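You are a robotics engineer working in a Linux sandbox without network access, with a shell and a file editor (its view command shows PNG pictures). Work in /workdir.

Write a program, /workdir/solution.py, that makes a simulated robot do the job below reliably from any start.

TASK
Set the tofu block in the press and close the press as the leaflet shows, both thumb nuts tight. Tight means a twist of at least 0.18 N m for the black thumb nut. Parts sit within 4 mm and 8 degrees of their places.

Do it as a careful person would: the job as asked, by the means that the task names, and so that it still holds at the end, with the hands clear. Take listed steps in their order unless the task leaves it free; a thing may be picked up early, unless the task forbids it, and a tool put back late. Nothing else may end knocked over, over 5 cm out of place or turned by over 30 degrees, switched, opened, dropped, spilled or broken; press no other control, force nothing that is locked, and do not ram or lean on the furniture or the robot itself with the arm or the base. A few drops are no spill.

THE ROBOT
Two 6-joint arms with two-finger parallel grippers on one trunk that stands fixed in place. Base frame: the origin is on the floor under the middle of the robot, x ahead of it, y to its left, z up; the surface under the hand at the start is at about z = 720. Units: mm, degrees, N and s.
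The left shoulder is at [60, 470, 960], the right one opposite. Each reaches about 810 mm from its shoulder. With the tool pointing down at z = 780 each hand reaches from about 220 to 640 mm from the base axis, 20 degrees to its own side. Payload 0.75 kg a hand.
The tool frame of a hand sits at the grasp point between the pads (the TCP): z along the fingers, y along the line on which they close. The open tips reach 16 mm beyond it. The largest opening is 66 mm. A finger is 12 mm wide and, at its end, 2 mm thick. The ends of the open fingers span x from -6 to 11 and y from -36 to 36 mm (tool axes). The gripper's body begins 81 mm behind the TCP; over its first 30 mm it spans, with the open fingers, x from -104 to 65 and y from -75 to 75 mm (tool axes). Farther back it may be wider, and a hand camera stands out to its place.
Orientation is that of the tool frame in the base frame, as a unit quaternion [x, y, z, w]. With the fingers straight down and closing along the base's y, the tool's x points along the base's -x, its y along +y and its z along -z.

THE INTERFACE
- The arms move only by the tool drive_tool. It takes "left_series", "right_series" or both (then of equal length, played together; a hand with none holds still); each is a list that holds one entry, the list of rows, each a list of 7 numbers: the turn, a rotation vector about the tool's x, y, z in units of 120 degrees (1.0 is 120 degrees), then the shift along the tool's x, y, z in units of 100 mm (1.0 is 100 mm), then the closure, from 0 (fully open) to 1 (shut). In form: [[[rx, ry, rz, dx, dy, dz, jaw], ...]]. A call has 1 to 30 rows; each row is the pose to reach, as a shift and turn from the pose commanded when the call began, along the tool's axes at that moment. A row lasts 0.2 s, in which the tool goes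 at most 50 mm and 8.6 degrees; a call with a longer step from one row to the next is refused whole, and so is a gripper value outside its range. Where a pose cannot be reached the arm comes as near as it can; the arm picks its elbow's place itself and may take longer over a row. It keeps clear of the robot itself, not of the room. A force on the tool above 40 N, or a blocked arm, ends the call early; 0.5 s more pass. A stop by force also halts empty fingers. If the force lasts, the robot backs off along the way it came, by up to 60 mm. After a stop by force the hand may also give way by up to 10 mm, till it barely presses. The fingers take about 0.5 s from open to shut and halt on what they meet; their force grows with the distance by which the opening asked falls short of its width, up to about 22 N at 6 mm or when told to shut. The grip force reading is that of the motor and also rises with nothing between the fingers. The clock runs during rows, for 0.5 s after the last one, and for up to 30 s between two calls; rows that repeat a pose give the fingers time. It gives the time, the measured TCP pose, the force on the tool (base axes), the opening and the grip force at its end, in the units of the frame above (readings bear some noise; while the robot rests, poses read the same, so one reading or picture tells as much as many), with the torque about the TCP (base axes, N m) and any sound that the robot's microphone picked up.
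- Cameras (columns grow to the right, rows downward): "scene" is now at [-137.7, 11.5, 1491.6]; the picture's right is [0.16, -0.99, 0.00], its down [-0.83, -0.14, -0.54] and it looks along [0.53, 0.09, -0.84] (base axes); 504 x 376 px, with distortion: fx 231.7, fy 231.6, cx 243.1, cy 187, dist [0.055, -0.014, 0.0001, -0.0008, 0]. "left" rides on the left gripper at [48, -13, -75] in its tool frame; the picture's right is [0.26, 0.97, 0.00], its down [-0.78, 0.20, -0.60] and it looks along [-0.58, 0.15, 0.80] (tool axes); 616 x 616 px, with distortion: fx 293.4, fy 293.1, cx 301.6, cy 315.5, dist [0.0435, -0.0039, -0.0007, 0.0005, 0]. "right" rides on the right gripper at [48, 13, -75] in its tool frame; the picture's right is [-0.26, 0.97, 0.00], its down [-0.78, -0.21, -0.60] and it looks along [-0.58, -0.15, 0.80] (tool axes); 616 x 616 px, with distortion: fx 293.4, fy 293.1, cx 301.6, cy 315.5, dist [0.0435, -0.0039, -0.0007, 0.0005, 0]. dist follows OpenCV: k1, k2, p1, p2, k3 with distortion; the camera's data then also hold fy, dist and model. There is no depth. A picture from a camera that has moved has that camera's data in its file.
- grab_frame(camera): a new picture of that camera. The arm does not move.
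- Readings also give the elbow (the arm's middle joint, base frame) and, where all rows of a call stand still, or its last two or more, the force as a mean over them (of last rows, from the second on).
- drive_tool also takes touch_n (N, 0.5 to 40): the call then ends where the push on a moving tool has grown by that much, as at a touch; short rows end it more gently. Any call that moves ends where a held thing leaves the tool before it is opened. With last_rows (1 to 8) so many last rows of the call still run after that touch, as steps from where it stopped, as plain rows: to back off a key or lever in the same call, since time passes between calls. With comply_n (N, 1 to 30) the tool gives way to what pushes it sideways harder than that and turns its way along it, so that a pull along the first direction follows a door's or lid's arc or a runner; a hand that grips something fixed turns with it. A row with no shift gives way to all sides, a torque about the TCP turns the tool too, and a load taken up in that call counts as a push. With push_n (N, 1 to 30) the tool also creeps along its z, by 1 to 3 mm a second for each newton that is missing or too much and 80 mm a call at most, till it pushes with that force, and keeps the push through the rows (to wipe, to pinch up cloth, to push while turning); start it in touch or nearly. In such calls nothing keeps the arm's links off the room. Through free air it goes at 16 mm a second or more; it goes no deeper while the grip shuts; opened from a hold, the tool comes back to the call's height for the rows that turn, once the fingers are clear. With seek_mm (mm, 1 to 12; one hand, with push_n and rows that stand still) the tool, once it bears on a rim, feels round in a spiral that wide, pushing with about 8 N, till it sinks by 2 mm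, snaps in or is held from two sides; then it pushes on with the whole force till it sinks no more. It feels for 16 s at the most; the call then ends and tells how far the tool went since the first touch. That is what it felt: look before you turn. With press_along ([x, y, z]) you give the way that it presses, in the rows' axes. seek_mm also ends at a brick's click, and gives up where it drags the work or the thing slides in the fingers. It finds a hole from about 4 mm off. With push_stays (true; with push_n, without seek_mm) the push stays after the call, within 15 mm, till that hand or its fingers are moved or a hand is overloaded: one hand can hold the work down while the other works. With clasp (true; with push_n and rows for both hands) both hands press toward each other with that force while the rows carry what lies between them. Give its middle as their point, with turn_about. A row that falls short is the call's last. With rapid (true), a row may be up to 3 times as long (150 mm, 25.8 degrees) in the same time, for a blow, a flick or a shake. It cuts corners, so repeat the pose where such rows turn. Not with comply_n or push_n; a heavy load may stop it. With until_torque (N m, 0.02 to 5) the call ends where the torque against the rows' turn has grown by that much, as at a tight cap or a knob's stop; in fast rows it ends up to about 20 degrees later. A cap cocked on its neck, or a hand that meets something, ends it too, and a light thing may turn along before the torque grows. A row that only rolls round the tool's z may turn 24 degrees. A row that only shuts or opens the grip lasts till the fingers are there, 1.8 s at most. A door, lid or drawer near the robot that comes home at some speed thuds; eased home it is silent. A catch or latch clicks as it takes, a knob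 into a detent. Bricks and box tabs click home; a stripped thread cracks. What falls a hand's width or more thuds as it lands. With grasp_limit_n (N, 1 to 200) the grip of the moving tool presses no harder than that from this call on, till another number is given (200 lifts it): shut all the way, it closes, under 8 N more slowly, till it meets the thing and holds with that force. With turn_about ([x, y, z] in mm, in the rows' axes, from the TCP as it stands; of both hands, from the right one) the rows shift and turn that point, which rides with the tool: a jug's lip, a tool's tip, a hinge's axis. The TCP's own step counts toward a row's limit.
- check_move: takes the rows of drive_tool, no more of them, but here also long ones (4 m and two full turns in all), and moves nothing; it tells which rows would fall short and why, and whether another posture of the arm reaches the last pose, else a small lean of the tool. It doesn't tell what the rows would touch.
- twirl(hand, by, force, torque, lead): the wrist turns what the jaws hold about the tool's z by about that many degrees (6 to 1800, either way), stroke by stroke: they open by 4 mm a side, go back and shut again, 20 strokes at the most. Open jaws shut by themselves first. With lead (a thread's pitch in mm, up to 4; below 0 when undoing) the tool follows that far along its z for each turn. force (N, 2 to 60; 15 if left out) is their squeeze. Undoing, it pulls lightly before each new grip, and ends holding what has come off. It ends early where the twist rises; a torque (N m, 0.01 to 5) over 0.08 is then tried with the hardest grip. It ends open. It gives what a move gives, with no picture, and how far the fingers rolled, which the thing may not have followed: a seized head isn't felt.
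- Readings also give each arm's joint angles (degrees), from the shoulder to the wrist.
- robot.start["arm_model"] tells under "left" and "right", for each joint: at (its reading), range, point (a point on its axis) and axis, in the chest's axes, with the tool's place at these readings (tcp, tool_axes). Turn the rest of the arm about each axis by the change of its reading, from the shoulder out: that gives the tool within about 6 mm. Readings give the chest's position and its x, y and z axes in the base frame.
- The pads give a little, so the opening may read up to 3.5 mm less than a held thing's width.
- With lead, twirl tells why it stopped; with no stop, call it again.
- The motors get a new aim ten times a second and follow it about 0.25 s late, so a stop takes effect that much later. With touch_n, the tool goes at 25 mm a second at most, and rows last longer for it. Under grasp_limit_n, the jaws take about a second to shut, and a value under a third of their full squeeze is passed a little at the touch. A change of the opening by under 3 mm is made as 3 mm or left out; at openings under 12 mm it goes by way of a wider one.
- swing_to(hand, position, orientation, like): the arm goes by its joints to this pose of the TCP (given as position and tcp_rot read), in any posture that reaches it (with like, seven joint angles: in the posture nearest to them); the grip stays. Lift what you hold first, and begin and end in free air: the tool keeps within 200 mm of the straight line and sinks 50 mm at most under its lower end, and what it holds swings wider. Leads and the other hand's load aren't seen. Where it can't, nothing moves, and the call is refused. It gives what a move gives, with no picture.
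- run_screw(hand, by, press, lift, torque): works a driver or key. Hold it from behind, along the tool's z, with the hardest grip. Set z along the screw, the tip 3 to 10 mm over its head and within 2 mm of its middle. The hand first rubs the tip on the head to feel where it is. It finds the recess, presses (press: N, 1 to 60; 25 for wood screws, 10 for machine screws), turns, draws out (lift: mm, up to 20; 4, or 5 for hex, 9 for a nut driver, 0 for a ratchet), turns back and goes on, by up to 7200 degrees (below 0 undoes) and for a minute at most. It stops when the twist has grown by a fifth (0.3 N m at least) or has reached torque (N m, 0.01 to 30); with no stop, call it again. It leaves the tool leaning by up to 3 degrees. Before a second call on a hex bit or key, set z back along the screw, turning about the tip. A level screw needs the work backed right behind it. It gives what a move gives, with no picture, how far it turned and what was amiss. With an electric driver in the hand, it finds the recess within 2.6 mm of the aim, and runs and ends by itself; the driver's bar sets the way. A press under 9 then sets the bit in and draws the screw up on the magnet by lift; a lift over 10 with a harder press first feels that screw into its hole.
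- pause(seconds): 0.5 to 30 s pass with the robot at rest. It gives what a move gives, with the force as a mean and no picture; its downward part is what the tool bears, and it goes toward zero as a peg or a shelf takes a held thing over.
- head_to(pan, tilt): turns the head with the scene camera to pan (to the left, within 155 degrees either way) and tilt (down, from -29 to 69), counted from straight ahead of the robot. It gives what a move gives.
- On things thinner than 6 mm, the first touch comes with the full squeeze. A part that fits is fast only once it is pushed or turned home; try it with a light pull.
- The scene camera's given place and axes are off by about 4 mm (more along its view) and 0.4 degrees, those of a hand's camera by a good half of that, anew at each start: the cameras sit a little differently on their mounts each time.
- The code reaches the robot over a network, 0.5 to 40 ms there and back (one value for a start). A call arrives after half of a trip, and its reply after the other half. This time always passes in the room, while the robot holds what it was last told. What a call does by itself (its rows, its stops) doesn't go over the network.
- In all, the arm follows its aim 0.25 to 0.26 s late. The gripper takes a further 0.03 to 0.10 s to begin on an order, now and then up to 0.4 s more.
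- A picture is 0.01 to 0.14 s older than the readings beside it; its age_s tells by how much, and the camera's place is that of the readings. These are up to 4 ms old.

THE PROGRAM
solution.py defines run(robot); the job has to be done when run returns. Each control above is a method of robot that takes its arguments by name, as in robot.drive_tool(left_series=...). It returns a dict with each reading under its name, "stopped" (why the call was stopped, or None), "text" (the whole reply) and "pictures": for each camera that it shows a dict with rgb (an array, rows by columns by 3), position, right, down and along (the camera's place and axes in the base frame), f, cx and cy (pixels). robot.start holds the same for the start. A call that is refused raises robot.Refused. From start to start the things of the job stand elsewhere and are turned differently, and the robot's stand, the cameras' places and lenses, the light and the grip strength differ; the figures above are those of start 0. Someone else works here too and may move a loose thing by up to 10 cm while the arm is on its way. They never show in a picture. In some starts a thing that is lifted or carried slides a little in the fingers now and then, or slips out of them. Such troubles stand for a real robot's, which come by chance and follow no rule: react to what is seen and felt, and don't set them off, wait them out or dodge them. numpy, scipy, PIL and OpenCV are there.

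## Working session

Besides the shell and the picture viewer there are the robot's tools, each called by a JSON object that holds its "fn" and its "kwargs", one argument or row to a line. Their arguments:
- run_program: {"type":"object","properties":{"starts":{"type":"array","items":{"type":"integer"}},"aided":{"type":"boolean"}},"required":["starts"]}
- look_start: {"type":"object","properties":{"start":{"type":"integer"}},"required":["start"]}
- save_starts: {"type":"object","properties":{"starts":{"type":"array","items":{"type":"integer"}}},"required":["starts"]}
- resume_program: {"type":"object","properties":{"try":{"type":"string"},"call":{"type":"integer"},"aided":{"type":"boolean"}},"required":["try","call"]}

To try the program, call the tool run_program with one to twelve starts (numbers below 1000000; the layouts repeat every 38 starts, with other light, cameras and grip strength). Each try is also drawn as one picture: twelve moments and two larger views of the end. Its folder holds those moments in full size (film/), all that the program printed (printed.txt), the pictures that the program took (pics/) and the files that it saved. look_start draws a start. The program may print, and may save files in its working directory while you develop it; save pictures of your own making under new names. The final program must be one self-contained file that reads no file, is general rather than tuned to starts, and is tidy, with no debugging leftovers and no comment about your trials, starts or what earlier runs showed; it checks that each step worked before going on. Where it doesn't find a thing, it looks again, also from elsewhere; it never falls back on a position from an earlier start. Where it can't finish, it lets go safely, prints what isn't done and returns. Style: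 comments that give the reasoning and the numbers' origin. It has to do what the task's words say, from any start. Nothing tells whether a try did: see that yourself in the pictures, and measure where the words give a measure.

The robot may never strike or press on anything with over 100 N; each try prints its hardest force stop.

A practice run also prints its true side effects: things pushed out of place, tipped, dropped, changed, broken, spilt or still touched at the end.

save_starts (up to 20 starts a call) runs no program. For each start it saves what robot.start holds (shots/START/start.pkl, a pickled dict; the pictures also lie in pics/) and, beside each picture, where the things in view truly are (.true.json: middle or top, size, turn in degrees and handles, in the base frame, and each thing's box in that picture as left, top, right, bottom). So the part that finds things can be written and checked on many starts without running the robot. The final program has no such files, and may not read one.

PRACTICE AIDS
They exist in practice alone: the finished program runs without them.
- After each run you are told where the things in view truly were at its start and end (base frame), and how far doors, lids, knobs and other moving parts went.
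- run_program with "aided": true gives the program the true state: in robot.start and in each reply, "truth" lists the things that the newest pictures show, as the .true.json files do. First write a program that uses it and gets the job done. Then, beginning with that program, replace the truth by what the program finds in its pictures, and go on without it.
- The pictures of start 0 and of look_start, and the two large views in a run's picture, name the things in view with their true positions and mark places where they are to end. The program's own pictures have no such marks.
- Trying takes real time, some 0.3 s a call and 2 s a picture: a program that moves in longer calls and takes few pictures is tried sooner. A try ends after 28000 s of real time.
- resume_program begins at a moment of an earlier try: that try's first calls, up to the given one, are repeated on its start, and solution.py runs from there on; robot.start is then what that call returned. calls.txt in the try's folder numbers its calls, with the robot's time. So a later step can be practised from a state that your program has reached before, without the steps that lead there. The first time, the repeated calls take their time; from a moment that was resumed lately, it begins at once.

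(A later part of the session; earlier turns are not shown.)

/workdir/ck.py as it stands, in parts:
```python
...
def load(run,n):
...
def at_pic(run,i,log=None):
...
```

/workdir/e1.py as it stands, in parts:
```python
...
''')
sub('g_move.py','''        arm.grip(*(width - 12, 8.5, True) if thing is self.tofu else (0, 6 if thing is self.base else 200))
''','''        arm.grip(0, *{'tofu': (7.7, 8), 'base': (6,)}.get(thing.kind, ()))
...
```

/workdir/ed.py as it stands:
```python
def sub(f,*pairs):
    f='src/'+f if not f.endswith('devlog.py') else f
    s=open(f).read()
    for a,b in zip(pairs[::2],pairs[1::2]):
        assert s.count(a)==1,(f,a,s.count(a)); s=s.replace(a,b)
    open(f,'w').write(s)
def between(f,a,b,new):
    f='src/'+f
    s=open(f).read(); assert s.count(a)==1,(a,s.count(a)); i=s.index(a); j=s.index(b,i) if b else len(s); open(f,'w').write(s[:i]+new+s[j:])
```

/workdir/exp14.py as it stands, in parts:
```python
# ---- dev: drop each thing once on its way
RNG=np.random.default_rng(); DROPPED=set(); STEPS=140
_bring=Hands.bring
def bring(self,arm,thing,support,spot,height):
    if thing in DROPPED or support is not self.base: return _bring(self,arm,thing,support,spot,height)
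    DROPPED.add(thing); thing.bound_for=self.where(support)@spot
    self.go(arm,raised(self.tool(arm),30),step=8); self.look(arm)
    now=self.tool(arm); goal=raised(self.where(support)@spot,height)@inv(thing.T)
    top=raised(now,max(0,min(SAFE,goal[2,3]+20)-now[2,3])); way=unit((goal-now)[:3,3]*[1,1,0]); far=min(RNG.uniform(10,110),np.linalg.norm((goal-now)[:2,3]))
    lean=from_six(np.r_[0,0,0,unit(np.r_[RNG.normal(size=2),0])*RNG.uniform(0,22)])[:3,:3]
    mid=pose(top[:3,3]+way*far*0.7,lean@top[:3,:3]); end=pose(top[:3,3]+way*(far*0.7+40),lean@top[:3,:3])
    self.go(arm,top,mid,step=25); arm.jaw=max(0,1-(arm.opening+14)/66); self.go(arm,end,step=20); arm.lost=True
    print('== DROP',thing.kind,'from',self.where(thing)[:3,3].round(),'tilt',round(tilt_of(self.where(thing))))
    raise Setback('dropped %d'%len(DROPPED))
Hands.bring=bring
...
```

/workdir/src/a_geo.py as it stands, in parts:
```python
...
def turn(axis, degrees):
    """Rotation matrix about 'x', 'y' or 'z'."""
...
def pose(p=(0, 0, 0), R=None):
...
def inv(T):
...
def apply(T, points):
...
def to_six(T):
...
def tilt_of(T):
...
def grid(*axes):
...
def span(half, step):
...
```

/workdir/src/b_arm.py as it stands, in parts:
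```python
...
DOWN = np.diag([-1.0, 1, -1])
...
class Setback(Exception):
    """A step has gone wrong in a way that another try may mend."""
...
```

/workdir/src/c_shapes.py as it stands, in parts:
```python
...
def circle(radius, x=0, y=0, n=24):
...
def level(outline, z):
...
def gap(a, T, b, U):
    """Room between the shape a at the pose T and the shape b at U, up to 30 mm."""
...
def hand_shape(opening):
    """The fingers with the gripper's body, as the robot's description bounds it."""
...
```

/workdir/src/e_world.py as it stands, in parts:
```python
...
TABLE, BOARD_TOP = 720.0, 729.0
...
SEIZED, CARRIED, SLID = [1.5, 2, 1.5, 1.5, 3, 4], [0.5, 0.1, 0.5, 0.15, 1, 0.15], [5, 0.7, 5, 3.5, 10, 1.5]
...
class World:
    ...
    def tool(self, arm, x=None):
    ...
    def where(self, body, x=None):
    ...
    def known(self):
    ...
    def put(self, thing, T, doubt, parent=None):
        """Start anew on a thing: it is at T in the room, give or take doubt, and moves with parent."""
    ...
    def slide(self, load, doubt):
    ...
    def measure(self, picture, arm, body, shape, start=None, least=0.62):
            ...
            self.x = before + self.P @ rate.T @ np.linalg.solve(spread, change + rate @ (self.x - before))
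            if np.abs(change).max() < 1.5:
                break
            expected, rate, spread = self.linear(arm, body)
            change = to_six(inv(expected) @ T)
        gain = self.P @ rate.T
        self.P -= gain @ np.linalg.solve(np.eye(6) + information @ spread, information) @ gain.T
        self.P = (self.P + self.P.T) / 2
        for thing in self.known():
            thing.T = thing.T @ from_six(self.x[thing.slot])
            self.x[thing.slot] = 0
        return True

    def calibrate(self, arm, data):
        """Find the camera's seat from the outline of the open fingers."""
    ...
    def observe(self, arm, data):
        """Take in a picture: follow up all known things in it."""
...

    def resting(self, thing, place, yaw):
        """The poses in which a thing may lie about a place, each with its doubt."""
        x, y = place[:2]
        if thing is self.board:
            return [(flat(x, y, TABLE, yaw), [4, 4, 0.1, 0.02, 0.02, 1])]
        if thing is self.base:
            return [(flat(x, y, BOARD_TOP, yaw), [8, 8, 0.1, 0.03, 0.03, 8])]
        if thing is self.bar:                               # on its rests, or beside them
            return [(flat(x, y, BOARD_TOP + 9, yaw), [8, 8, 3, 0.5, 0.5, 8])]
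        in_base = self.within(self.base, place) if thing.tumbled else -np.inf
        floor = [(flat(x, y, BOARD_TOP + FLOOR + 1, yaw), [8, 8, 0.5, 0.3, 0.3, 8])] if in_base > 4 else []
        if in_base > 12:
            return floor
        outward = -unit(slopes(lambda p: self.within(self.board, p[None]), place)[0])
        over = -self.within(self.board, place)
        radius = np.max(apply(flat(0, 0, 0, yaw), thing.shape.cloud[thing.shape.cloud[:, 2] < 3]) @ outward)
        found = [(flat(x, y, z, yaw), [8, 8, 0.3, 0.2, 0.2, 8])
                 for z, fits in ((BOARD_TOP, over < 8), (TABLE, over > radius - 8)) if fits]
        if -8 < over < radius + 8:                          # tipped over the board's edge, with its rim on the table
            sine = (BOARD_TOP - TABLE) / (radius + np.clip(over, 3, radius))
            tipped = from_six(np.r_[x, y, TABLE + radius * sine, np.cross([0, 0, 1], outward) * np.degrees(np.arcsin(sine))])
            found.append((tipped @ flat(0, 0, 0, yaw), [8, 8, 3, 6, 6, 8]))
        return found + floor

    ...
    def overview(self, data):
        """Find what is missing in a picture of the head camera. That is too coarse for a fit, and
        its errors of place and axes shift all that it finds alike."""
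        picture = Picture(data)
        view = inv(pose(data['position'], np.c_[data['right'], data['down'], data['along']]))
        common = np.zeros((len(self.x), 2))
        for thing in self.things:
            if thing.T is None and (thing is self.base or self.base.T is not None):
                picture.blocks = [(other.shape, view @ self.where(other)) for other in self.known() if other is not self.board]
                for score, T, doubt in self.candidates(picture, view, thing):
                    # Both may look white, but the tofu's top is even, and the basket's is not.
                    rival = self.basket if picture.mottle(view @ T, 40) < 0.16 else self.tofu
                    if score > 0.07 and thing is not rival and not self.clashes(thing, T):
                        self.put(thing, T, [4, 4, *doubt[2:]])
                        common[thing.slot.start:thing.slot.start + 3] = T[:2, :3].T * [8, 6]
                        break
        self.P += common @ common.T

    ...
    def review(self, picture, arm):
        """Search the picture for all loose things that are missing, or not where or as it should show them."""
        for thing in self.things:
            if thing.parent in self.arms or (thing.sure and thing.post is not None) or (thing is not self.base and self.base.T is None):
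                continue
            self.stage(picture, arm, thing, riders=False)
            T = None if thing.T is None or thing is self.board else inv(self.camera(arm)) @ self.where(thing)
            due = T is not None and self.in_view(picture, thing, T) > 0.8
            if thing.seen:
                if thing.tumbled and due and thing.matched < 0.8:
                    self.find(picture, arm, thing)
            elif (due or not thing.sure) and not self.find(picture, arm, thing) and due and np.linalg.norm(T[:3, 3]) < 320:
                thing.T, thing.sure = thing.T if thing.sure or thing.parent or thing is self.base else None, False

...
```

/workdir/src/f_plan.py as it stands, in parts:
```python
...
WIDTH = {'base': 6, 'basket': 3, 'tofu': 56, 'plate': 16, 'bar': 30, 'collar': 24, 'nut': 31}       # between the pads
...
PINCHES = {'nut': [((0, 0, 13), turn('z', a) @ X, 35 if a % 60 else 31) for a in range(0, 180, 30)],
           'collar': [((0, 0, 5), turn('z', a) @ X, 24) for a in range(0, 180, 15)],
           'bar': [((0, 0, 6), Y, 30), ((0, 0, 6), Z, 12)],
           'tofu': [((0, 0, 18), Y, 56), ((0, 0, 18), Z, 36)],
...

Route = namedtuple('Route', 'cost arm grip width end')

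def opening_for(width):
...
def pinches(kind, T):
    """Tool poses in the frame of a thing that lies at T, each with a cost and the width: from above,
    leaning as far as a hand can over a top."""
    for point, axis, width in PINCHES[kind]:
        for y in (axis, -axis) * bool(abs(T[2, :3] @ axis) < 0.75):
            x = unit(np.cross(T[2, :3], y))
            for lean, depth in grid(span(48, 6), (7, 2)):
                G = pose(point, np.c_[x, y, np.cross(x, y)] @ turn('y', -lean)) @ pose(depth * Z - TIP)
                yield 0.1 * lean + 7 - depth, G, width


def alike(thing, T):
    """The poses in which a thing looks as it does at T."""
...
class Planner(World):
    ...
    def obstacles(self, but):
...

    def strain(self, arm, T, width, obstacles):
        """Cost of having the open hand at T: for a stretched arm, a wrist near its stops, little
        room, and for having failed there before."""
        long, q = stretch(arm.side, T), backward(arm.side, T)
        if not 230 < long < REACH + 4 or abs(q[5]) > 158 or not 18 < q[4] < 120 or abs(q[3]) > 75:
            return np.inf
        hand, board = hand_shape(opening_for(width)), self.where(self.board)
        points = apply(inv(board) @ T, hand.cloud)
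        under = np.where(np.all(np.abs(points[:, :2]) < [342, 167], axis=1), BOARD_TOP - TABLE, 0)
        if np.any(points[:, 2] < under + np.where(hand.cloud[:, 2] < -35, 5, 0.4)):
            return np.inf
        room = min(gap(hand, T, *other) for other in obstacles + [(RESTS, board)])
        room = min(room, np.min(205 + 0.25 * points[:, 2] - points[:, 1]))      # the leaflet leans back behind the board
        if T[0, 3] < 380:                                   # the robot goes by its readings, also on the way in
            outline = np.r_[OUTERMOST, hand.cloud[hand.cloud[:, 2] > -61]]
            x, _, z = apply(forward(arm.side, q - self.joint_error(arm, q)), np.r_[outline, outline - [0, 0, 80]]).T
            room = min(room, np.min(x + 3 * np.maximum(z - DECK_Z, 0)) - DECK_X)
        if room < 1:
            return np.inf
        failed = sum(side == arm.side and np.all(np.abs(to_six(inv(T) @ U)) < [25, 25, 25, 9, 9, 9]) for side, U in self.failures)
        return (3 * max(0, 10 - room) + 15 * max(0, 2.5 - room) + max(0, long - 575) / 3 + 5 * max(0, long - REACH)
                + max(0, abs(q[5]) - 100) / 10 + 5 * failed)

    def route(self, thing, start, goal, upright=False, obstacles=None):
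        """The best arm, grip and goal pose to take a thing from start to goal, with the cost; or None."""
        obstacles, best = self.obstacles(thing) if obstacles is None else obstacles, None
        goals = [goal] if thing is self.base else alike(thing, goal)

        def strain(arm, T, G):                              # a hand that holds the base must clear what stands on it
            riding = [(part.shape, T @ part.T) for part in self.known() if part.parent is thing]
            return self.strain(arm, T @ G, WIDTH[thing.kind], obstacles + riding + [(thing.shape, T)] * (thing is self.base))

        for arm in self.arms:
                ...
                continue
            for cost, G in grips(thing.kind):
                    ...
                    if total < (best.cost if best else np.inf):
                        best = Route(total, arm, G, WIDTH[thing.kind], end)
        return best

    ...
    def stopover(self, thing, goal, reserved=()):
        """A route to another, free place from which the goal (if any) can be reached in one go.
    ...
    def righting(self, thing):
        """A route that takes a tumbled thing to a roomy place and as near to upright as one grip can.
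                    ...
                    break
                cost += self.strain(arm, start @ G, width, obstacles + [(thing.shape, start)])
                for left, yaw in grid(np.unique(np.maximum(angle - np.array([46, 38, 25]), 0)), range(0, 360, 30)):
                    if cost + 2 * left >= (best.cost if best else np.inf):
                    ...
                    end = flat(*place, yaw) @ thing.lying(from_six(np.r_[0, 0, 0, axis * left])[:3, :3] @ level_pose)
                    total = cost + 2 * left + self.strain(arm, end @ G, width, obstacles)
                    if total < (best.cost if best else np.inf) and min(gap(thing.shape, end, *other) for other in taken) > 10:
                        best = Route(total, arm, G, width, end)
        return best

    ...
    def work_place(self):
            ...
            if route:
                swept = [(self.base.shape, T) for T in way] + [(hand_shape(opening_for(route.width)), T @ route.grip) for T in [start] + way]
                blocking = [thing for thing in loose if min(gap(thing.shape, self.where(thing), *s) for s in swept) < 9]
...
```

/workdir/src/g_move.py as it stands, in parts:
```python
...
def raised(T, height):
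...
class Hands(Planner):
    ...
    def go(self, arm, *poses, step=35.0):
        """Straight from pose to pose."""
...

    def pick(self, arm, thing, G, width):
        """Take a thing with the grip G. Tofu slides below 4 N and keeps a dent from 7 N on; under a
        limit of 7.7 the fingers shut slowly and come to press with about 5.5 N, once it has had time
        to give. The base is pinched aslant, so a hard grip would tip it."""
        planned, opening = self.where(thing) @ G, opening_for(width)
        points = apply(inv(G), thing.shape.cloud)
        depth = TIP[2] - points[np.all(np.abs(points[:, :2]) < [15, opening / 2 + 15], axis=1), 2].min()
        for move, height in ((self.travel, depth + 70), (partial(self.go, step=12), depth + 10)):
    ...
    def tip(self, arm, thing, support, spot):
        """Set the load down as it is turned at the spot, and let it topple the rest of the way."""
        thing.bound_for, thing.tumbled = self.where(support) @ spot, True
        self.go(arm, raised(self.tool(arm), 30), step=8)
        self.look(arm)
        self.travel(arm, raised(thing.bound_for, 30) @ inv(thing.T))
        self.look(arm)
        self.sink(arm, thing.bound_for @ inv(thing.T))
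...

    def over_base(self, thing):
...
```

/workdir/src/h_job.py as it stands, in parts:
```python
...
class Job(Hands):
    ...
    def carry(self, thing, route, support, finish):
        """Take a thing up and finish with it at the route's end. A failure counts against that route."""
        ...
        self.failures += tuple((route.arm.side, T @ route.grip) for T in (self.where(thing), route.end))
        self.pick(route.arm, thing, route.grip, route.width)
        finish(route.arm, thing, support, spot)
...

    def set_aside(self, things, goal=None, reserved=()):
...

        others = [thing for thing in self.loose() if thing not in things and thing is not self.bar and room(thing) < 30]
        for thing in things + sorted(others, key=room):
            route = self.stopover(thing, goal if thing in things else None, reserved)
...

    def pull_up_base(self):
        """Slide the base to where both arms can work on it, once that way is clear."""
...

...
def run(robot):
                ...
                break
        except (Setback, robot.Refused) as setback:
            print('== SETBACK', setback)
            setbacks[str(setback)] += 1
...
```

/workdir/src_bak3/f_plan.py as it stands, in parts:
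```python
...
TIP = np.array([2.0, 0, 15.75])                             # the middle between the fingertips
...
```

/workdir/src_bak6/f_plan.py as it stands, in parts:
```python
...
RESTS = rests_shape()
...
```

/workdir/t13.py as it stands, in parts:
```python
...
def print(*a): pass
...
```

```bash
cd /workdir; export OMP_NUM_THREADS=1 OPENBLAS_NUM_THREADS=1; python3 - <<'E'
from ed import *
sub('f_plan.py',"""           'collar': [((0, 0, 5), turn('z', a) @ X, 24) for a in range(0, 180, 15)],
""","""           'collar': [((0, 0, 5), turn('z', a) @ X, 24) for a in range(0, 180, 15)] + [(p, Z, 10) for p in level(circle(6, n=6), 5)],
""",
"Route = namedtuple('Route', 'cost arm grip width end')","Route = namedtuple('Route', 'cost arm grip width opening end')",
"""            for lean, depth in grid(span(48, 6), (7, 2)):
                G = pose(point, np.c_[x, y, np.cross(x, y)] @ turn('y', -lean)) @ pose(depth * Z - TIP)
                yield 0.1 * lean + 7 - depth, G, width
""","""            for lean, depth, aside in grid(span(48, 6), (7, 2), (0, 3, -3)):
                G = pose(point, np.c_[x, y, np.cross(x, y)] @ turn('y', -lean)) @ pose(aside * X + depth * Z - TIP)
                yield 0.1 * lean + 7 - depth + 4 * abs(aside), G, width
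""",
"def strain(self, arm, T, width, obstacles):","def strain(self, arm, T, opening, obstacles):",
"hand, board = hand_shape(opening_for(width)), self.where(self.board)","hand, board = hand_shape(opening), self.where(self.board)",
"""        goals = [goal] if thing is self.base else alike(thing, goal)
""","""        goals, width = [goal] if thing is self.base else alike(thing, goal), WIDTH[thing.kind]
""",
"return self.strain(arm, T @ G, WIDTH[thing.kind], obstacles","return self.strain(arm, T @ G, opening_for(width), obstacles",
"best = Route(total, arm, G, WIDTH[thing.kind], end)","best = Route(total, arm, G, width, opening_for(width), end)",
"""                cost += self.strain(arm, start @ G, width, obstacles + [(thing.shape, start)])
""","""                least, opening = min((self.strain(arm, start @ G, opening, obstacles + [(thing.shape, start)]), opening)
                                     for opening in (opening_for(width), min(width + 9, 66)))
                cost += least
""",
"self.strain(arm, end @ G, width, obstacles)","self.strain(arm, end @ G, opening_for(width), obstacles)",
"best = Route(total, arm, G, width, end)","best = Route(total, arm, G, width, opening, end)",
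"hand_shape(opening_for(route.width))","hand_shape(route.opening)")
sub('g_move.py',"""    def pick(self, arm, thing, G, width):
        \"\"\"Take a thing with the grip G. Tofu""","""    def pick(self, thing, route):
        \"\"\"Take a thing as a route has it. Tofu""",
"""        planned, opening = self.where(thing) @ G, opening_for(width)
        points = apply(inv(G), thing.shape.cloud)
""","""        _, arm, G, width, opening, _ = route
        planned, points = self.where(thing) @ G, apply(inv(G), thing.shape.cloud)
""")
sub('h_job.py',"self.pick(route.arm, thing, route.grip, route.width)","self.pick(thing, route)")
between('h_job.py',"        for thing in things + sorted(others, key=room):","    def pull_up_base",'''        movers = things + sorted(others, key=room)
        for thing in movers:
            route = self.stopover(thing, goal if thing in things else None, reserved)
            if route:
                print('== aside', thing.kind, route.arm.side, round(route.cost), route.end[:3, 3].round())
                support = self.base if route.end[2, 3] > BOARD_TOP + 50 else self.board
                return self.carry(thing, route, support, self.place)
        for thing in movers:
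            T = self.where(thing)
            route = (tilt_of(T) > 20 or not self.route(thing, T, T)) and self.righting(thing)
            if route:
                print('== right', thing.kind, route.arm.side, round(route.cost), round(tilt_of(T)), round(tilt_of(route.end)), route.width, route.opening)
                return self.carry(thing, route, self.board, self.tip)
        things[0].sure = False                              # it may not lie as it seemed to
        raise Setback('no hand gets at the %s' % things[0].kind)

''')
E
cat > t46.py <<'E'
from ck import *
for run,i in (('032_start19',97),('032_start20',81),('032_start22',88)):
    w,arm,data,l=at_pic(run,i); ts=[t for t in w.collars if not t.post]
    for t in ts: t.T=None; t.sure=False; t.parent=None; t.tumbled=True
    pic=w.observe(arm,data); w.review(pic,arm)
    for t in ts:
        T=w.where(t); print(run,to_six(T).round(),'normal',bool(w.route(t,T,T)))
        t0=time.process_time(); r=w.righting(t); print('  ',r and (r.cost,r.arm.side,r.width,r.opening,to_six(T@r.grip).round(),'lean',180-tilt_of(T@r.grip),tilt_of(r.end)),time.process_time()-t0)
E
python3 t46.py; grep -n "pick(\|Route(" exp14.py t13.py
```

```text
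t13.py:4:    def pick(s,arm,t,G,width): s.log+=' %s%s'%(t.kind[:4],arm.side[0].upper())+('/%.0f'%(180-tilt_of(G)) if tilt_of(G)<179 else ''); s.held=tTraceback (most recent call last):
  File "/workdir/t46.py", line 7, in <module>
    T=w.where(t); print(run,to_six(T).round(),'normal',bool(w.route(t,T,T)))
  File "/workdir/src/e_world.py", line 86, in where
    return self.where(body.parent, x) @ body.T @ from_six((self.x if x is None else x)[body.slot])
           ~~~~~~~~~~~~~~~~~~~~~~~~~~~^~~~~~~~
ValueError: matmul: Input operand 1 does not have enough dimensions (has 0, gufunc core with signature (n?,k),(k,m?)->(n?,m?) requires 1)
```

```bash
cd /workdir; export OMP_NUM_THREADS=1 OPENBLAS_NUM_THREADS=1; sed -i 's/t.parent=None; t.tumbled=True$/t.parent=None; t.tumbled=True; t.seen=False; t.matched=0/' t46.py; python3 t46.py; cat t13.py
```

```text
032_start19 [296.   7. 729.  -0.  -0.   1.] normal True
   (np.float64(8.632598830928483), 'left', 24, 44, array([295.,   7., 748.,  63., 156.,  -7.]), 'lean', np.float64(12.000000009975196), np.float64(0.0)) 1.4701424010000004
032_start19 [ 423. -179.  741.   89.  -11.  -11.] normal False
   (np.float64(57.41373993905488), 'right', 24, 33, array([ 423., -177.,  753.,  120.,   95.,  -39.]), 'lean', np.float64(36.000002336946864), np.float64(171.00384204164345)) 0.9270950629999994
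032_start20 [315.  60. 729.  -0.  -0.   1.] normal True
   (np.float64(6.531486575373452), 'left', 24, 44, array([ 312.,   59.,  747., -177.,  -25.,   -9.]), 'lean', np.float64(6.000000427901256), np.float64(0.0)) 1.194228399
032_start20 [291.  51. 729.  -0.  -0.   1.] normal True
   (np.float64(6.595890391284151), 'left', 24, 44, array([ 288.,   49.,  747., -172.,  -47.,   -9.]), 'lean', np.float64(6.000000408913451), np.float64(0.0)) 1.0650922989999998
032_start22 [401. 101. 736.  -0.   0.  -1.] normal False
   None 13.239305202000004
exec(open("dev.py").read()); exec(open("replay.py").read().replace("from dev import *",""))
import json
class Dry(Job):
    def pick(s,arm,t,G,width): s.log+=' %s%s'%(t.kind[:4],arm.side[0].upper())+('/%.0f'%(180-tilt_of(G)) if tilt_of(G)<179 else ''); s.held=t
    def place(s,arm,t,support,spot,entry=0):
        s.put(t,s.where(support)@spot,[1]*6,None if support is s.board else support)
        if not entry: s.log+='>%s'%s.where(t)[:3,3].round()
    def start_nut(s,arm,t,b,spot): s.place(arm,t,s.base,spot,1)
    def drag(s,arm,t,sup,spot): s.base.T=s.where(sup)@spot; s.log+='>%s'%s.base.T[:2,3].round()
    def go(s,arm,T,**k): s.base.T=T@s.base.T; s.log+='>%s'%s.base.T[:2,3].round()
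    def release(s,*a): pass
    def screw(s,*a,**k): return False
def world(n):
    w=Dry(Fake(n)); tr=[]; w.surveyed=True; w.log=str(n)
    for f in glob.glob(f'shots/{n}/pics/*.true.json'):
        t=json.load(open(f)); tr.append(dict(truth=t if isinstance(t,list) else t['things']))
    for t,P in match(w,alltruth(tr)).items(): w.put(t,P,[1]*6); t.sure=True
    for t in w.things:
        if t.T is None: w.put(t,flat(575,-417,720,0),[1]*6); t.sure=True
    w.put(w.board,flat(*w.board.T[:2,3],720,-90),[1]*6)
    for t in w.things[3:]:
        if t.T[2,3]<727: w.put(t,*w.resting(t,t.T[:3,3],yaw_of(t.T))[-1])
    return w
import builtins
def print(*a): pass
def go(n):
    w=world(n); t0=time.time()
    try:
        for k in range(30):
            if w.step() is False: break
        else: w.log+=' LOOP'
    except Setback as e: w.log+=' FAIL '+str(e)
    return w.log+' %.0fs'%(time.time()-t0)
if __name__=='__main__':
    from multiprocessing import Pool
    for r in Pool(2).map(go,eval(sys.argv[1]),1): builtins.print(r)
```

```bash
cd /workdir; export OMP_NUM_THREADS=1 OPENBLAS_NUM_THREADS=1; cat > t47.py <<'E'
from ck import *
w=load('032_start22',9999); t=w.collars[0]; B=w.where(w.base); obs=w.obstacles(t); rng=np.random.default_rng(0)
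for xy in ((71,33),(83,41),(66,41),(68,25),(83,20)):
    T=B@pose((*xy,7)); res=[]
    def ev(v):
        az,lean,slant,ax,ay,depth,play=v
        G=pose((0,0,5),turn('z',az)@turn('x',slant)@turn('y',-lean)@DOWN)@pose(np.array([ax,ay,depth])-TIP); h=hand_shape(int(24+play))
        return min(gap(h,T@G,*o) for o in obs+[(t.shape,T)])
    lo,hi=np.array([0,-50,-8,-3,-2,0,7]),np.array([360,50,8,3,2,4,10])
    V=rng.uniform(lo,hi,(700,7)); S=np.array([ev(v) for v in V])
    for k in np.argsort(-S)[:3]:
        v,s=V[k],S[k]
        for it in range(150):
            u=np.clip(v+rng.normal(size=7)*[6,4,2,1,.6,.6,.7],lo-[99,0,0,0,0,0,0],hi+[99,0,0,0,0,0,0]); e=ev(u)
            if e>s: v,s=u,e
        print(xy,round(s,1),v.round(1))
E
time python3 t47.py
```

```text
(71, 33) 1.4 [ 63.6 -23.4  -2.4   0.9  -0.8   0.    8.2]
(71, 33) 0.5 [ 70.3 -23.   -0.7  -0.6   0.5   1.5   9.6]
(71, 33) 0.8 [251.8  18.1   6.3  -0.6  -0.    1.3   7. ]
(83, 41) 1.9 [273.2  27.1  -1.9  -2.6   2.    2.7  10. ]
(83, 41) 1.7 [273.3  25.2  -1.9  -3.    2.    4.   10. ]
(83, 41) 2.2 [272.5  17.6  -5.8  -3.    2.    0.8  10. ]
(66, 41) 2.2 [267.7  22.3  -1.3  -3.    0.4   0.    7.6]
(66, 41) 1.7 [267.8  21.5  -1.3  -2.6  -0.8   2.2   9.9]
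(66, 41) 2.4 [263.   19.3  -3.   -3.    0.7   0.    7.3]
(68, 25) 0.7 [222.6  37.5   1.8  -3.   -1.3   0.    7. ]
(68, 25) 0.3 [233.3  33.1   8.   -0.7   2.    0.1   7.3]
(68, 25) 0.9 [ 39.  -35.8  -0.2   1.2   0.9   0.4   7.3]
(83, 20) 1.9 [ 83.  -38.5   5.4  -0.2  -2.    0.   10. ]
(83, 20) 2.0 [ 83.9 -42.2   3.6  -0.2  -2.    0.   10. ]
(83, 20) 0.7 [ 16.8 -33.1  -7.    3.   -2.    0.7   7.9]
real	0m13.870s
user	0m13.842s
sys	0m0.016s
```

```bash
cd /workdir; export OMP_NUM_THREADS=1 OPENBLAS_NUM_THREADS=1; python3 - <<'E'
from ed import *
sub('f_plan.py',"def strain(self, arm, T, opening, obstacles):","def strain(self, arm, T, opening, obstacles, brush=0):",
"""        room, and for having failed there before.\"\"\"""","""        room, and for having failed there before. The hand may brush things by that many mm.\"\"\"""",
"room = min(gap(hand, T, *other) for other in obstacles + [(RESTS, board)])","room = min(gap(hand, T, *other) for other in obstacles + [(RESTS, board)]) + brush",
"""                least, opening = min((self.strain(arm, start @ G, opening, obstacles + [(thing.shape, start)]), opening)
                                     for opening in (opening_for(width), min(width + 9, 66)))
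""","""                # In a tight spot the fingers open less, and the arm is soft enough to let them brush past.
                least, opening = min((self.strain(arm, start @ G, opening, obstacles + [(thing.shape, start)], brush) + 10 * brush, opening)
                                     for opening, brush in ((opening_for(width), 0), (min(width + 9, 66), 3)))
""")
sub('g_move.py',"""        thing.bound_for, thing.tumbled = self.where(support) @ spot, True
        self.go(arm, raised(self.tool(arm), 30), step=8)
""","""        thing.bound_for, thing.tumbled = self.where(support) @ spot, True
        if self.over_base(thing):                           # over the rim, then out from under the bar
            self.go(arm, raised(self.tool(arm), 12), raised(self.tool(arm), 12) @ pose((0, 0, -50)), step=6)
        self.go(arm, raised(self.tool(arm), 30), step=8)
""")
s=open('t13.py').read().replace("def pick(s,arm,t,G,width): s.log","def pick(s,t,r): arm,G=r.arm,r.grip; s.log"); open('t13.py','w').write(s)
E
python3 t46.py;  cat > t48.py <<'E'
from ck import *
w=load('032_start22',9999); B=w.where(w.base)
for t,pts in ((w.collars[0],((83,41),(66,41),(68,25),(83,-20),(-70,-33),(-83,41))),):
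  for xy in pts:
    T=B@pose((*xy,7)); w.put(t,T,[1]*6); t0=time.process_time(); r=w.righting(t); print(xy,r and (round(r.cost),r.arm.side,r.width,r.opening,'lean',round(180-tilt_of(T@r.grip)),round(tilt_of(r.end)),min(gap(hand_shape(r.opening),T@r.grip,*o) for o in w.obstacles(t))),time.process_time()-t0)
E
python3 t48.py
```

```text
032_start19 [296.   7. 729.  -0.  -0.   1.] normal True
   (np.float64(8.632598830928483), 'left', 24, 44, array([295.,   7., 748.,  63., 156.,  -7.]), 'lean', np.float64(12.000000009975196), np.float64(0.0)) 1.5812307069999996
032_start19 [ 423. -179.  741.   89.  -11.  -11.] normal False
   (np.float64(63.035139141678926), 'right', 24, 44, array([ 423., -177.,  753.,  120.,   95.,  -39.]), 'lean', np.float64(36.000002336946864), np.float64(171.00384204164345)) 1.0994069060000005
032_start20 [315.  60. 729.  -0.  -0.   1.] normal True
   (np.float64(6.531486575373452), 'left', 24, 44, array([ 312.,   59.,  747., -177.,  -25.,   -9.]), 'lean', np.float64(6.000000427901256), np.float64(0.0)) 1.177736925999998
032_start20 [291.  51. 729.  -0.  -0.   1.] normal True
   (np.float64(6.595890391284151), 'left', 24, 44, array([ 288.,   49.,  747., -172.,  -47.,   -9.]), 'lean', np.float64(6.000000408913451), np.float64(0.0)) 1.0724415749999991
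032_start22 [401. 101. 736.  -0.   0.  -1.] normal False
   (np.float64(62.14884988676138), 'left', 24, 33, array([394., 103., 753., 171., -23.,  36.]), 'lean', np.float64(24.000007350649355), np.float64(0.0)) 12.993370113000005
(83, 41) (51, 'left', 24, 44, 'lean', 24, 0, np.float64(2.0740705727754545)) 12.595034188
(66, 41) (55, 'left', 24, 33, 'lean', 24, 0, np.float64(-0.091697189465199)) 12.713997729999999
(68, 25) (88, 'left', 24, 33, 'lean', 30, 5, np.float64(-1.409964867623959)) 12.773250555
(83, -20) (69, 'left', 24, 33, 'lean', 30, 0, np.float64(-1.2727164172876044)) 10.385423246999999
(-70, -33) (87, 'right', 24, 33, 'lean', 36, 0, np.float64(-1.6129859833724396)) 9.285812192000002
(-83, 41) (52, 'right', 24, 44, 'lean', 24, 0, np.float64(2.074070572775497)) 12.524533034000001
```

```bash
cd /workdir; export OMP_NUM_THREADS=1 OPENBLAS_NUM_THREADS=1; python3 - <<'E'
from ed import *
sub('e_world.py',"if thing.T is None and (thing is self.base or self.base.T is not None):","if thing.T is None and self.findable(thing):",
"or (thing is not self.base and self.base.T is None):","or not self.findable(thing):",
"    def resting(self, thing, place, yaw):",'''    def findable(self, thing):
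        """The base stands out most; it leads to the board, and that to all else."""
        return thing is self.base or (self.base if thing is self.board else self.board).T is not None

    def resting(self, thing, place, yaw):''',
"""        for thing in self.known():
            thing.seen, thing.matched = False, 0.0
            if thing.parent is arm:
                self.slide(thing, CARRIED)
            else:
""","""        for thing in self.things:
            thing.seen, thing.matched = False, 0.0
            if thing.parent is arm:
                self.slide(thing, CARRIED)
            elif thing.T is not None:
""")
sub('h_job.py',"""        except (Setback, robot.Refused) as setback:
""","""        except (Setback, robot.Refused, ValueError) as setback:      # the last: a view too poor to reckon with
""")
s=open('exp14.py').read()
s=s.replace("DROPPED=set()","DROPPED=Counter()").replace("if thing in DROPPED or support","if DROPPED[thing]>={'collar':2,'nut':1}.get(thing.kind,0) or support").replace("DROPPED.add(thing)","DROPPED[thing]+=1").replace("len(DROPPED)","sum(DROPPED.values())").replace("RNG.uniform(10,110)","RNG.uniform(10,150)")
open('exp16.py','w').write(s)
E
./mk.sh exp16.py devlog.py; (timeout 560 python3 t13.py "range(38)" 2>&1 | cut -c1-200)
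```

```text
0 baseL/18>[439.  28.] baskL tofuL platL barR/18 collR collR/30 nutR nutL 10s
1 platR/12>[ 335. -160.  729.] baseL/18>[399.  68.] baskL tofuL platR/18 barR/18 collR collL/18 nutR nutR>[275. -52. 729.] nutL 19s
2 collR>[ 263. -100.  729.] baseL/18>[439.  28.] baskL/6 tofuL platL barR/18 collR collL/18 nutR nutR>[299. -40. 729.] nutL 17s
3 platL/12>[519. 200. 729.] collL>[363. 176. 729.] baseL/19>[435.  28.] baskL/6 tofuL platL barR/18 collR collL nutR nutR/24>[435.  50. 816.] nutL 10s
4 platL>[419. 346. 729.] collL>[311. 178. 729.] baseL/18>[415.  54.] baskL/18 tofuL platL barR/18 collR collL nutR/24>[299. -14. 729.] nutL nutR/12>[ 347. -122.  729.] nutR 12s
5 collL>[387. 176. 729.] baseL/19>[435.  28.] baskL tofuL platL/18 barR/18 collR collL nutR nutR/18>[435.  28. 816.] nutL 8s
6 baseL/18>[439.  28.] baskL tofuL platL barR/18 collR/6 collL nutR nutR>[323. -28. 729.] nutL 9s
7 collR>[ 359. -136.  729.] baseL/18>[439.  28.] baskL tofuL platL barR/18 collR collR/30 nutR nutR>[275. -52. 729.] nutL 17s
8 platR/6>[ 435. -256.  729.] tofuL>[423. 224. 729.] baseL/19>[435.  28.] baskL tofuL platR/12 barR/18 collR collL/12 nutR/24>[435.  50. 816.] nutL nutR/12>[ 459. -280.  729.] nutR 10s
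9 platL>[459. 200. 729.] baseL/19>[435.  28.] baskL tofuL platL/6 barR/18 collR collR/30 nutR/24>[435.  50. 816.] nutL nutR/6>[ 459. -280.  729.] nutR 8s
10 platL>[457. 296. 729.] baseL/18>[417. 100.] baskL tofuL platL barR/30 collR/12 collL/30 nutR/6>[325. -28. 729.] nutL nutR>[325. -28. 729.] nutL 15s
11 nutR>[ 361. -136.  729.] nutL>[337. 296. 729.] baseL/18>[433.  28.] baskL tofuL platL barR/18 collR collL/12 nutR nutL 21s
12 platL>[419. 200. 729.] baseL/18>[439.  28.] baskL tofuL platL/6 barR/18 collR collL nutR nutR>[275. -52. 729.] nutL 17s
13 baskL tofuL platL barL/24 collR/18 collL/18 nutR>[309. -24. 729.] nutL nutR>[321. -12. 729.] nutL 2s
14 nutL>[491. 332. 729.] baseL/18>[439.  28.] baskL tofuL platL barR/18 collR collL/18 nutR nutL 17s
15 baskL tofuL platL barL/24 collR/18 collL nutL nutL 1s
16 platL>[507. 212. 729.] collL/12>[579. 272. 729.] baseL/19>[427.  20.] baskL tofuL platL barR/6 collR collL nutR nutR/18>[427.  42. 816.] nutL 11s
17 baseL/18>[439.  28.] baskL tofuL platL barR/18 collR collL nutR nutR>[323. -28. 729.] nutL 9s
18 collL>[407. 214. 729.] baseL/18>[415.  54.] baskL tofuL platL barR/18 collR collL/12 nutR nutR>[299. -38. 729.] nutL 10s
19 platL>[431. 346. 729.] baseL/18>[415.  54.] baskL tofuL platL barR/18 collR collL nutR nutL 7s
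20 collR>[ 359. -110.  729.] baseL/18>[415.  54.] baskL tofuL platL barR/18 collR collL nutR nutL 8s
21 platL>[299. 188. 729.] baseL/18>[439.  28.] baskL tofuL platL barR/18 collR collR/30 nutR nutR>[275. -52. 729.] nutL 17s
22 platR/24>[ 361. -196.  729.] baseL/18>[433.  28.] baskL tofuL platR/12 barR/18 collR collL nutR nutL 14s
23 platR/8>[ 299. -208.  729.] collR>[ 287. -124.  729.] baseL/18>[439.  28.] baskL tofuL platR/18 barR/18 collR collL nutR nutL 28s
24 platL>[541. 188. 729.] baseL/18>[433.  28.] baskL/6 tofuL platL barR/18 collR collR/30 nutR nutL 13s
25 platL>[299. 164. 729.] nutR/12>[ 347. -148.  729.] baseL/18>[439.  28.] baskL tofuL platL barR/18 collR collL/18 nutR nutL 25s
26 platL>[483. 272. 729.] collL>[411. 236. 729.] baseL/19>[411.  92.] baskL tofuL platL barR/30 collR/6 collL/18 nutR/30>[411.  92. 816.] nutL nutR/24>[411.  70. 816.] nutL 14s
27 platR>[ 435. -256.  729.] baseL/19>[435.  28.] baskL/12 tofuL platR/12 barR/18 collR collL/6 nutR nutR/24>[435.  50. 816.] nutL 7s
28 platL>[433. 200. 729.] collR>[ 409. -136.  729.] baseL/18>[433.  28.] baskL tofuL platL/6 barR/18 collR collR/30 nutR nutR>[325. -28. 729.] nutL 21s
29 platL>[515. 296. 729.] baseL/18>[439.  28.] baskL tofuL platL barR/18 collR collR/30 nutR nutL 16s
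30 platL>[507. 296. 729.] nutR>[ 375. -148.  729.] baseL/19>[435.  28.] baskL tofuL platL barR/18 collR collR/30 nutR nutR/24>[435.  50. 816.] nutL 10s
31 platL>[299. 164. 729.] baseL/18>[439.  28.] baskL tofuL platL barR/18 collR collR/30 nutR nutL 16s
32 platL>[311. 188. 729.] baseL/18>[439.  28.] baskL tofuL platL barR/18 collR collR/30 nutR nutL 16s
33 baseL/18>[439.  28.] baskL tofuL platL barR/18 collR collR/30 nutR nutL 8s
34 platL>[567. 200. 729.] baseL/19>[411.  60.] baskL tofuL platL barR/18 collR collR/12>[363. -88. 729.] collL/24 nutR nutR/24>[411.  60. 816.] nutL 16s
35 baskL>[479. 236. 729.] collL>[347. 164. 729.] baseL/18>[439.  28.] baskL tofuL platL barR/18 collR collL nutR nutR>[299. -40. 729.] nutL 26s
36 platL/6>[507. 246. 729.] collL>[411. 282. 729.] baseR/19>[435.  26.] baskL tofuL platL barR/18 collL/18 collL nutR nutR/12>[435.  26. 816.] nutL 11s
37 baseL/18>[413.  54.] baskL tofuL platL barR/18 collR collL/12 nutR/18>[261. -26. 729.] nutL nutR/12>[ 477. -206.  729.] nutR 7s
```

{"fn": "run_program", "kwargs": {
  "starts": [6,13,15,19,20,33],
  "aided": true
}}

```text
start 6: the program ran to its end; ended at 171 s after 97 calls; force stops 0; side effects: none; picture: runs/035_start6/film.png
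truly, at the start (base frame, mm): press basket middle [484.0, 286.0, 752.0], turned -99.0 degrees; tofu block middle [326.0, 327.0, 747.0], turned -128.0 degrees; pressing plate middle [304.0, 128.0, 743.0], turned 12.0 degrees; cross bar middle [437.0, -205.0, 745.0], turned -90.0 degrees; white collar middle [257.0, 229.0, 734.0], turned -140.0 degrees; white collar middle [346.0, -50.0, 734.0], turned -163.0 degrees; black thumb nut middle [497.0, -193.0, 740.0], turned -163.0 degrees; black thumb nut middle [355.0, -365.0, 731.0], turned 165.0 degrees; grey prep board middle [407.0, 20.0, 729.0], turned -90.0 degrees; tofu press base middle [487.0, 20.0, 782.0], turned -90.0 degrees
truly, at the end (base frame, mm): press basket middle [486.0, 286.0, 752.0], turned -99.0 degrees; tofu block middle [326.0, 327.0, 747.0], turned -128.0 degrees; pressing plate middle [304.0, 128.0, 743.0], turned 12.0 degrees; cross bar middle [444.0, -248.0, 745.0], turned -85.0 degrees; white collar middle [257.0, 229.0, 734.0], turned -140.0 degrees; white collar middle [332.0, -53.0, 734.0], turned -161.0 degrees; black thumb nut middle [497.0, -193.0, 740.0], turned -163.0 degrees; black thumb nut middle [355.0, -365.0, 731.0], turned 165.0 degrees; black sign middle [268.0, -565.0, 762.0], turned -90.0 degrees; red pusher middle [342.0, 590.0, 763.0], turned -90.0 degrees; sign foot middle [267.0, -565.0, 731.0], turned -90.0 degrees; toothpick cup middle [267.0, -670.0, 755.0], turned 90.0 degrees; green napkin middle [471.0, -605.0, 738.0], its own corners [[543.0, -727.0, 721.0], [516.0, -637.0, 721.0], [410.0, -557.0, 722.0], [541.0, -621.0, 721.0]], 21% lying open; black wiper cage middle [362.0, 700.0, 750.0], turned -90.0 degrees; cone strainer middle [497.0, 690.0, 756.0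], turned -90.0 degrees
calls 97 pics 20 sim 171 real 292 cpu 44 {'swing_to': 18, 'head_to': 1, 'grab_frame': 45, 'drive_tool': 174}

start 13: the program ran to its end; ended at 1892 s after 537 calls; force stops 0; side effects: press nut0 on the floor; picture: runs/035_start13/film.png
truly, at the start (base frame, mm): press basket middle [476.0, 349.0, 752.0], turned -61.0 degrees; tofu block middle [300.0, 356.0, 747.0], turned -132.0 degrees; pressing plate middle [279.0, 170.0, 743.0], turned 81.0 degrees; cross bar middle [387.0, -105.0, 745.0], turned -90.0 degrees; white collar middle [335.0, -120.0, 734.0], turned 60.0 degrees; white collar middle [273.0, -180.0, 734.0], turned 148.0 degrees; black thumb nut middle [335.0, -59.0, 740.0], turned 128.0 degrees; black thumb nut middle [474.0, -96.0, 740.0], turned 26.0 degrees; tofu press base middle [437.0, 120.0, 782.0], turned -90.0 degrees; grey prep board middle [357.0, 120.0, 729.0], turned -90.0 degrees; tofu press leaflet middle [693.0, 127.0, 853.0], turned -83.0 degrees; red pusher middle [292.0, 690.0, 763.0], turned -90.0 degrees
truly, at the end (base frame, mm): press basket middle [437.0, 119.0, 760.0], turned 90.0 degrees; tofu block middle [438.0, 119.0, 759.0], turned -90.0 degrees; pressing plate middle [437.0, 119.0, 791.0], turned 90.0 degrees; cross bar middle [437.0, 119.0, 811.0], turned -89.0 degrees; white collar middle [436.0, 195.0, 822.0], turned -111.0 degrees; white collar middle [437.0, 44.0, 822.0], turned -36.0 degrees; black thumb nut middle [451.0, -192.0, 740.0], turned -49.0 degrees; black sign middle [218.0, -465.0, 762.0], turned -90.0 degrees; sign foot middle [217.0, -465.0, 731.0], turned -90.0 degrees; green napkin middle [421.0, -505.0, 738.0], its own corners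 [[493.0, -627.0, 721.0], [466.0, -537.0, 721.0], [360.0, -457.0, 722.0], [491.0, -521.0, 721.0]], 21% lying open; toothpick cup middle [217.0, -570.0, 755.0], turned 90.0 degrees; red pusher middle [292.0, 690.0, 763.0], turned -90.0 degrees; grey prep board middle [357.0, 120.0, 729.0], turned -90.0 degrees; tofu press base middle [437.0, 120.0, 782.0], turned -90.0 degrees; black wiper cage middle [312.0, 800.0, 750.0], turned -90.0 degrees
calls 537 pics 174 sim 1892 real 4002 cpu 1200 {'swing_to': 123, 'head_to': 1, 'grab_frame': 286, 'drive_tool': 2149}

start 15: the program ran to its end; ended at 960 s after 384 calls; force stops 0; side effects: none; picture: runs/035_start15/film.png
truly, at the start (base frame, mm): press basket middle [387.0, 330.0, 752.0], turned -90.0 degrees; tofu block middle [281.0, 257.0, 747.0], turned -178.0 degrees; pressing plate middle [485.0, 320.0, 743.0], turned 61.0 degrees; cross bar middle [387.0, -105.0, 745.0], turned -90.0 degrees; white collar middle [279.0, -225.0, 731.0], turned 22.0 degrees; white collar middle [265.0, 176.0, 734.0], turned -55.0 degrees; black thumb nut middle [281.0, 53.0, 740.0], turned -70.0 degrees; black thumb nut middle [301.0, -7.0, 740.0], turned 121.0 degrees; grey prep board middle [357.0, 120.0, 729.0], turned -90.0 degrees; tofu press base middle [437.0, 120.0, 782.0], turned -90.0 degrees
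truly, at the end (base frame, mm): press basket middle [438.0, 120.0, 760.0], turned -90.0 degrees; tofu block middle [438.0, 120.0, 759.0], turned 90.0 degrees; pressing plate middle [438.0, 120.0, 791.0], turned 90.0 degrees; cross bar middle [437.0, 119.0, 811.0], turned -90.0 degrees; white collar middle [307.0, 139.0, 734.0], turned -59.0 degrees; black thumb nut middle [281.0, 53.0, 740.0], turned -70.0 degrees; black thumb nut middle [301.0, -7.0, 740.0], turned 121.0 degrees; black sign middle [218.0, -465.0, 762.0], turned -90.0 degrees; sign foot middle [217.0, -465.0, 731.0], turned -90.0 degrees; green napkin middle [421.0, -505.0, 738.0], its own corners [[493.0, -627.0, 721.0], [466.0, -537.0, 721.0], [360.0, -457.0, 722.0], [491.0, -521.0, 721.0]], 21% lying open; toothpick cup middle [217.0, -570.0, 755.0], turned 90.0 degrees; red pusher middle [292.0, 690.0, 763.0], turned -90.0 degrees; grey prep board middle [357.0, 120.0, 729.0], turned -90.0 degrees; tofu press base middle [437.0, 120.0, 782.0], turned -90.0 degrees; black wiper cage middle [312.0, 800.0, 750.0], turned -90.0 degrees
calls 384 pics 139 sim 960 real 1990 cpu 457 {'swing_to': 53, 'head_to': 1, 'grab_frame': 228, 'drive_tool': 1120}

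start 19: the program ran to its end; ended at 1991 s after 530 calls; force stops 0; side effects: press nut1 on the floor; picture: runs/035_start19/film.png
truly, at the start (base frame, mm): press basket middle [515.0, 247.0, 752.0], turned -47.0 degrees; tofu block middle [337.0, 264.0, 747.0], turned -136.0 degrees; pressing plate middle [285.0, 102.0, 743.0], turned 177.0 degrees; cross bar middle [437.0, -155.0, 745.0], turned -90.0 degrees; white collar middle [375.0, -218.0, 734.0], turned 110.0 degrees; white collar middle [276.0, -21.0, 734.0], turned 90.0 degrees; black thumb nut middle [533.0, -126.0, 740.0], turned 14.0 degrees; black thumb nut middle [272.0, 30.0, 740.0], turned 178.0 degrees; grey prep board middle [407.0, 70.0, 729.0], turned -90.0 degrees; tofu press base middle [487.0, 70.0, 782.0], turned -90.0 degrees; tofu press leaflet middle [727.0, 101.0, 853.0], turned -93.0 degrees
truly, at the end (base frame, mm): press basket middle [415.0, 56.0, 760.0], turned 91.0 degrees; tofu block middle [414.0, 56.0, 759.0], turned 91.0 degrees; pressing plate middle [415.0, 57.0, 791.0], turned -89.0 degrees; cross bar middle [415.0, 56.0, 811.0], turned -89.0 degrees; white collar middle [414.0, 131.0, 822.0], turned 109.0 degrees; black thumb nut middle [415.0, -20.0, 845.0], turned -168.0 degrees; black sign middle [268.0, -515.0, 762.0], turned -90.0 degrees; sign foot middle [267.0, -515.0, 731.0], turned -90.0 degrees; toothpick cup middle [267.0, -620.0, 755.0], turned 90.0 degrees; red pusher middle [342.0, 640.0, 763.0], turned -90.0 degrees; green napkin middle [471.0, -555.0, 738.0], its own corners [[544.0, -677.0, 721.0], [516.0, -587.0, 721.0], [410.0, -507.0, 722.0], [541.0, -571.0, 721.0]], 21% lying open; black wiper cage middle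 [362.0, 750.0, 750.0], turned -90.0 degrees; cone strainer middle [497.0, 740.0, 756.0], turned -90.0 degrees
calls 530 pics 172 sim 1990 real 4112 cpu 1291 {'swing_to': 135, 'head_to': 1, 'grab_frame': 275, 'drive_tool': 2148}

start 20: the program ran to its end; ended at 1210 s after 506 calls; force stops 0; side effects: none; picture: runs/035_start20/film.png
truly, at the start (base frame, mm): press basket middle [481.0, 321.0, 752.0], turned 171.0 degrees; tofu block middle [292.0, 342.0, 747.0], turned -76.0 degrees; pressing plate middle [276.0, 192.0, 743.0], turned -122.0 degrees; cross bar middle [437.0, -155.0, 745.0], turned -90.0 degrees; white collar middle [293.0, 48.0, 734.0], turned 96.0 degrees; white collar middle [366.0, -12.0, 734.0], turned -18.0 degrees; black thumb nut middle [496.0, -234.0, 740.0], turned -84.0 degrees; black thumb nut middle [261.0, -41.0, 740.0], turned 47.0 degrees; grey prep board middle [407.0, 70.0, 729.0], turned -90.0 degrees; tofu press base middle [487.0, 70.0, 782.0], turned -90.0 degrees; tofu press leaflet middle [719.0, 5.0, 853.0], turned -88.0 degrees; red pusher middle [342.0, 640.0, 763.0], turned -90.0 degrees
truly, at the end (base frame, mm): press basket middle [409.0, 54.0, 760.0], turned 90.0 degrees; tofu block middle [408.0, 53.0, 759.0], turned 90.0 degrees; pressing plate middle [409.0, 53.0, 791.0], turned -90.0 degrees; cross bar middle [407.0, 54.0, 811.0], turned -90.0 degrees; white collar middle [408.0, 129.0, 822.0], turned -131.0 degrees; white collar middle [408.0, -21.0, 822.0], turned -50.0 degrees; black thumb nut middle [490.0, -260.0, 745.0], turned 1.0 degrees; black thumb nut middle [329.0, 15.0, 740.0], turned 92.0 degrees; black sign middle [268.0, -515.0, 762.0], turned -90.0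 degrees; sign foot middle [267.0, -515.0, 731.0], turned -90.0 degrees; toothpick cup middle [267.0, -620.0, 755.0], turned 90.0 degrees; red pusher middle [342.0, 640.0, 763.0], turned -90.0 degrees; green napkin middle [471.0, -555.0, 738.0], its own corners [[544.0, -677.0, 721.0], [516.0, -587.0, 721.0], [410.0, -507.0, 722.0], [541.0, -571.0, 721.0]], 21% lying open; black wiper cage middle [362.0, 750.0, 750.0], turned -90.0 degrees; cone strainer middle [497.0, 740.0, 756.0], turned -90.0 degrees
calls 506 pics 140 sim 1210 real 2334 cpu 531 {'swing_to': 97, 'head_to': 1, 'grab_frame': 225, 'drive_tool': 1323}

start 33: the program ran to its end; ended at 1810 s after 484 calls; force stops 0; side effects: press nut0 on the floor; picture: runs/035_start33/film.png
truly, at the start (base frame, mm): press basket middle [443.0, 295.0, 752.0], turned 71.0 degrees; tofu block middle [321.0, 271.0, 747.0], turned 105.0 degrees; pressing plate middle [317.0, 137.0, 743.0], turned 89.0 degrees; cross bar middle [437.0, -205.0, 745.0], turned -90.0 degrees; white collar middle [375.0, -290.0, 734.0], turned -84.0 degrees; white collar middle [259.0, -246.0, 734.0], turned -134.0 degrees; black thumb nut middle [330.0, -392.0, 731.0], turned 58.0 degrees; black thumb nut middle [248.0, 69.0, 740.0], turned 171.0 degrees; grey prep board middle [407.0, 20.0, 729.0], turned -90.0 degrees; tofu press base middle [487.0, 20.0, 782.0], turned -90.0 degrees; tofu press leaflet middle [726.0, -40.0, 853.0], turned -80.0 degrees
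truly, at the end (base frame, mm): press basket middle [447.0, 29.0, 760.0], turned -89.0 degrees; tofu block middle [447.0, 29.0, 759.0], turned 91.0 degrees; pressing plate middle [446.0, 29.0, 791.0], turned 91.0 degrees; cross bar middle [446.0, 30.0, 811.0], turned 91.0 degrees; white collar middle [448.0, -45.0, 822.0], turned 128.0 degrees; white collar middle [446.0, 105.0, 822.0], turned 26.0 degrees; black thumb nut middle [248.0, 69.0, 740.0], turned 171.0 degrees; black sign middle [268.0, -565.0, 762.0], turned -90.0 degrees; red pusher middle [342.0, 590.0, 763.0], turned -90.0 degrees; sign foot middle [267.0, -565.0, 731.0], turned -90.0 degrees; toothpick cup middle [267.0, -670.0, 755.0], turned 90.0 degrees; green napkin middle [471.0, -605.0, 738.0], its own corners [[543.0, -727.0, 721.0], [516.0, -637.0, 721.0], [410.0, -557.0, 722.0], [541.0, -621.0, 721.0]], 21% lying open; black wiper cage middle [362.0, 700.0, 750.0], turned -90.0 degrees; cone strainer middle [497.0, 690.0, 756.0], turned -90.0 degrees
calls 484 pics 157 sim 1810 real 3682 cpu 1181 {'swing_to': 106, 'head_to': 1, 'grab_frame': 252, 'drive_tool': 1866}
```

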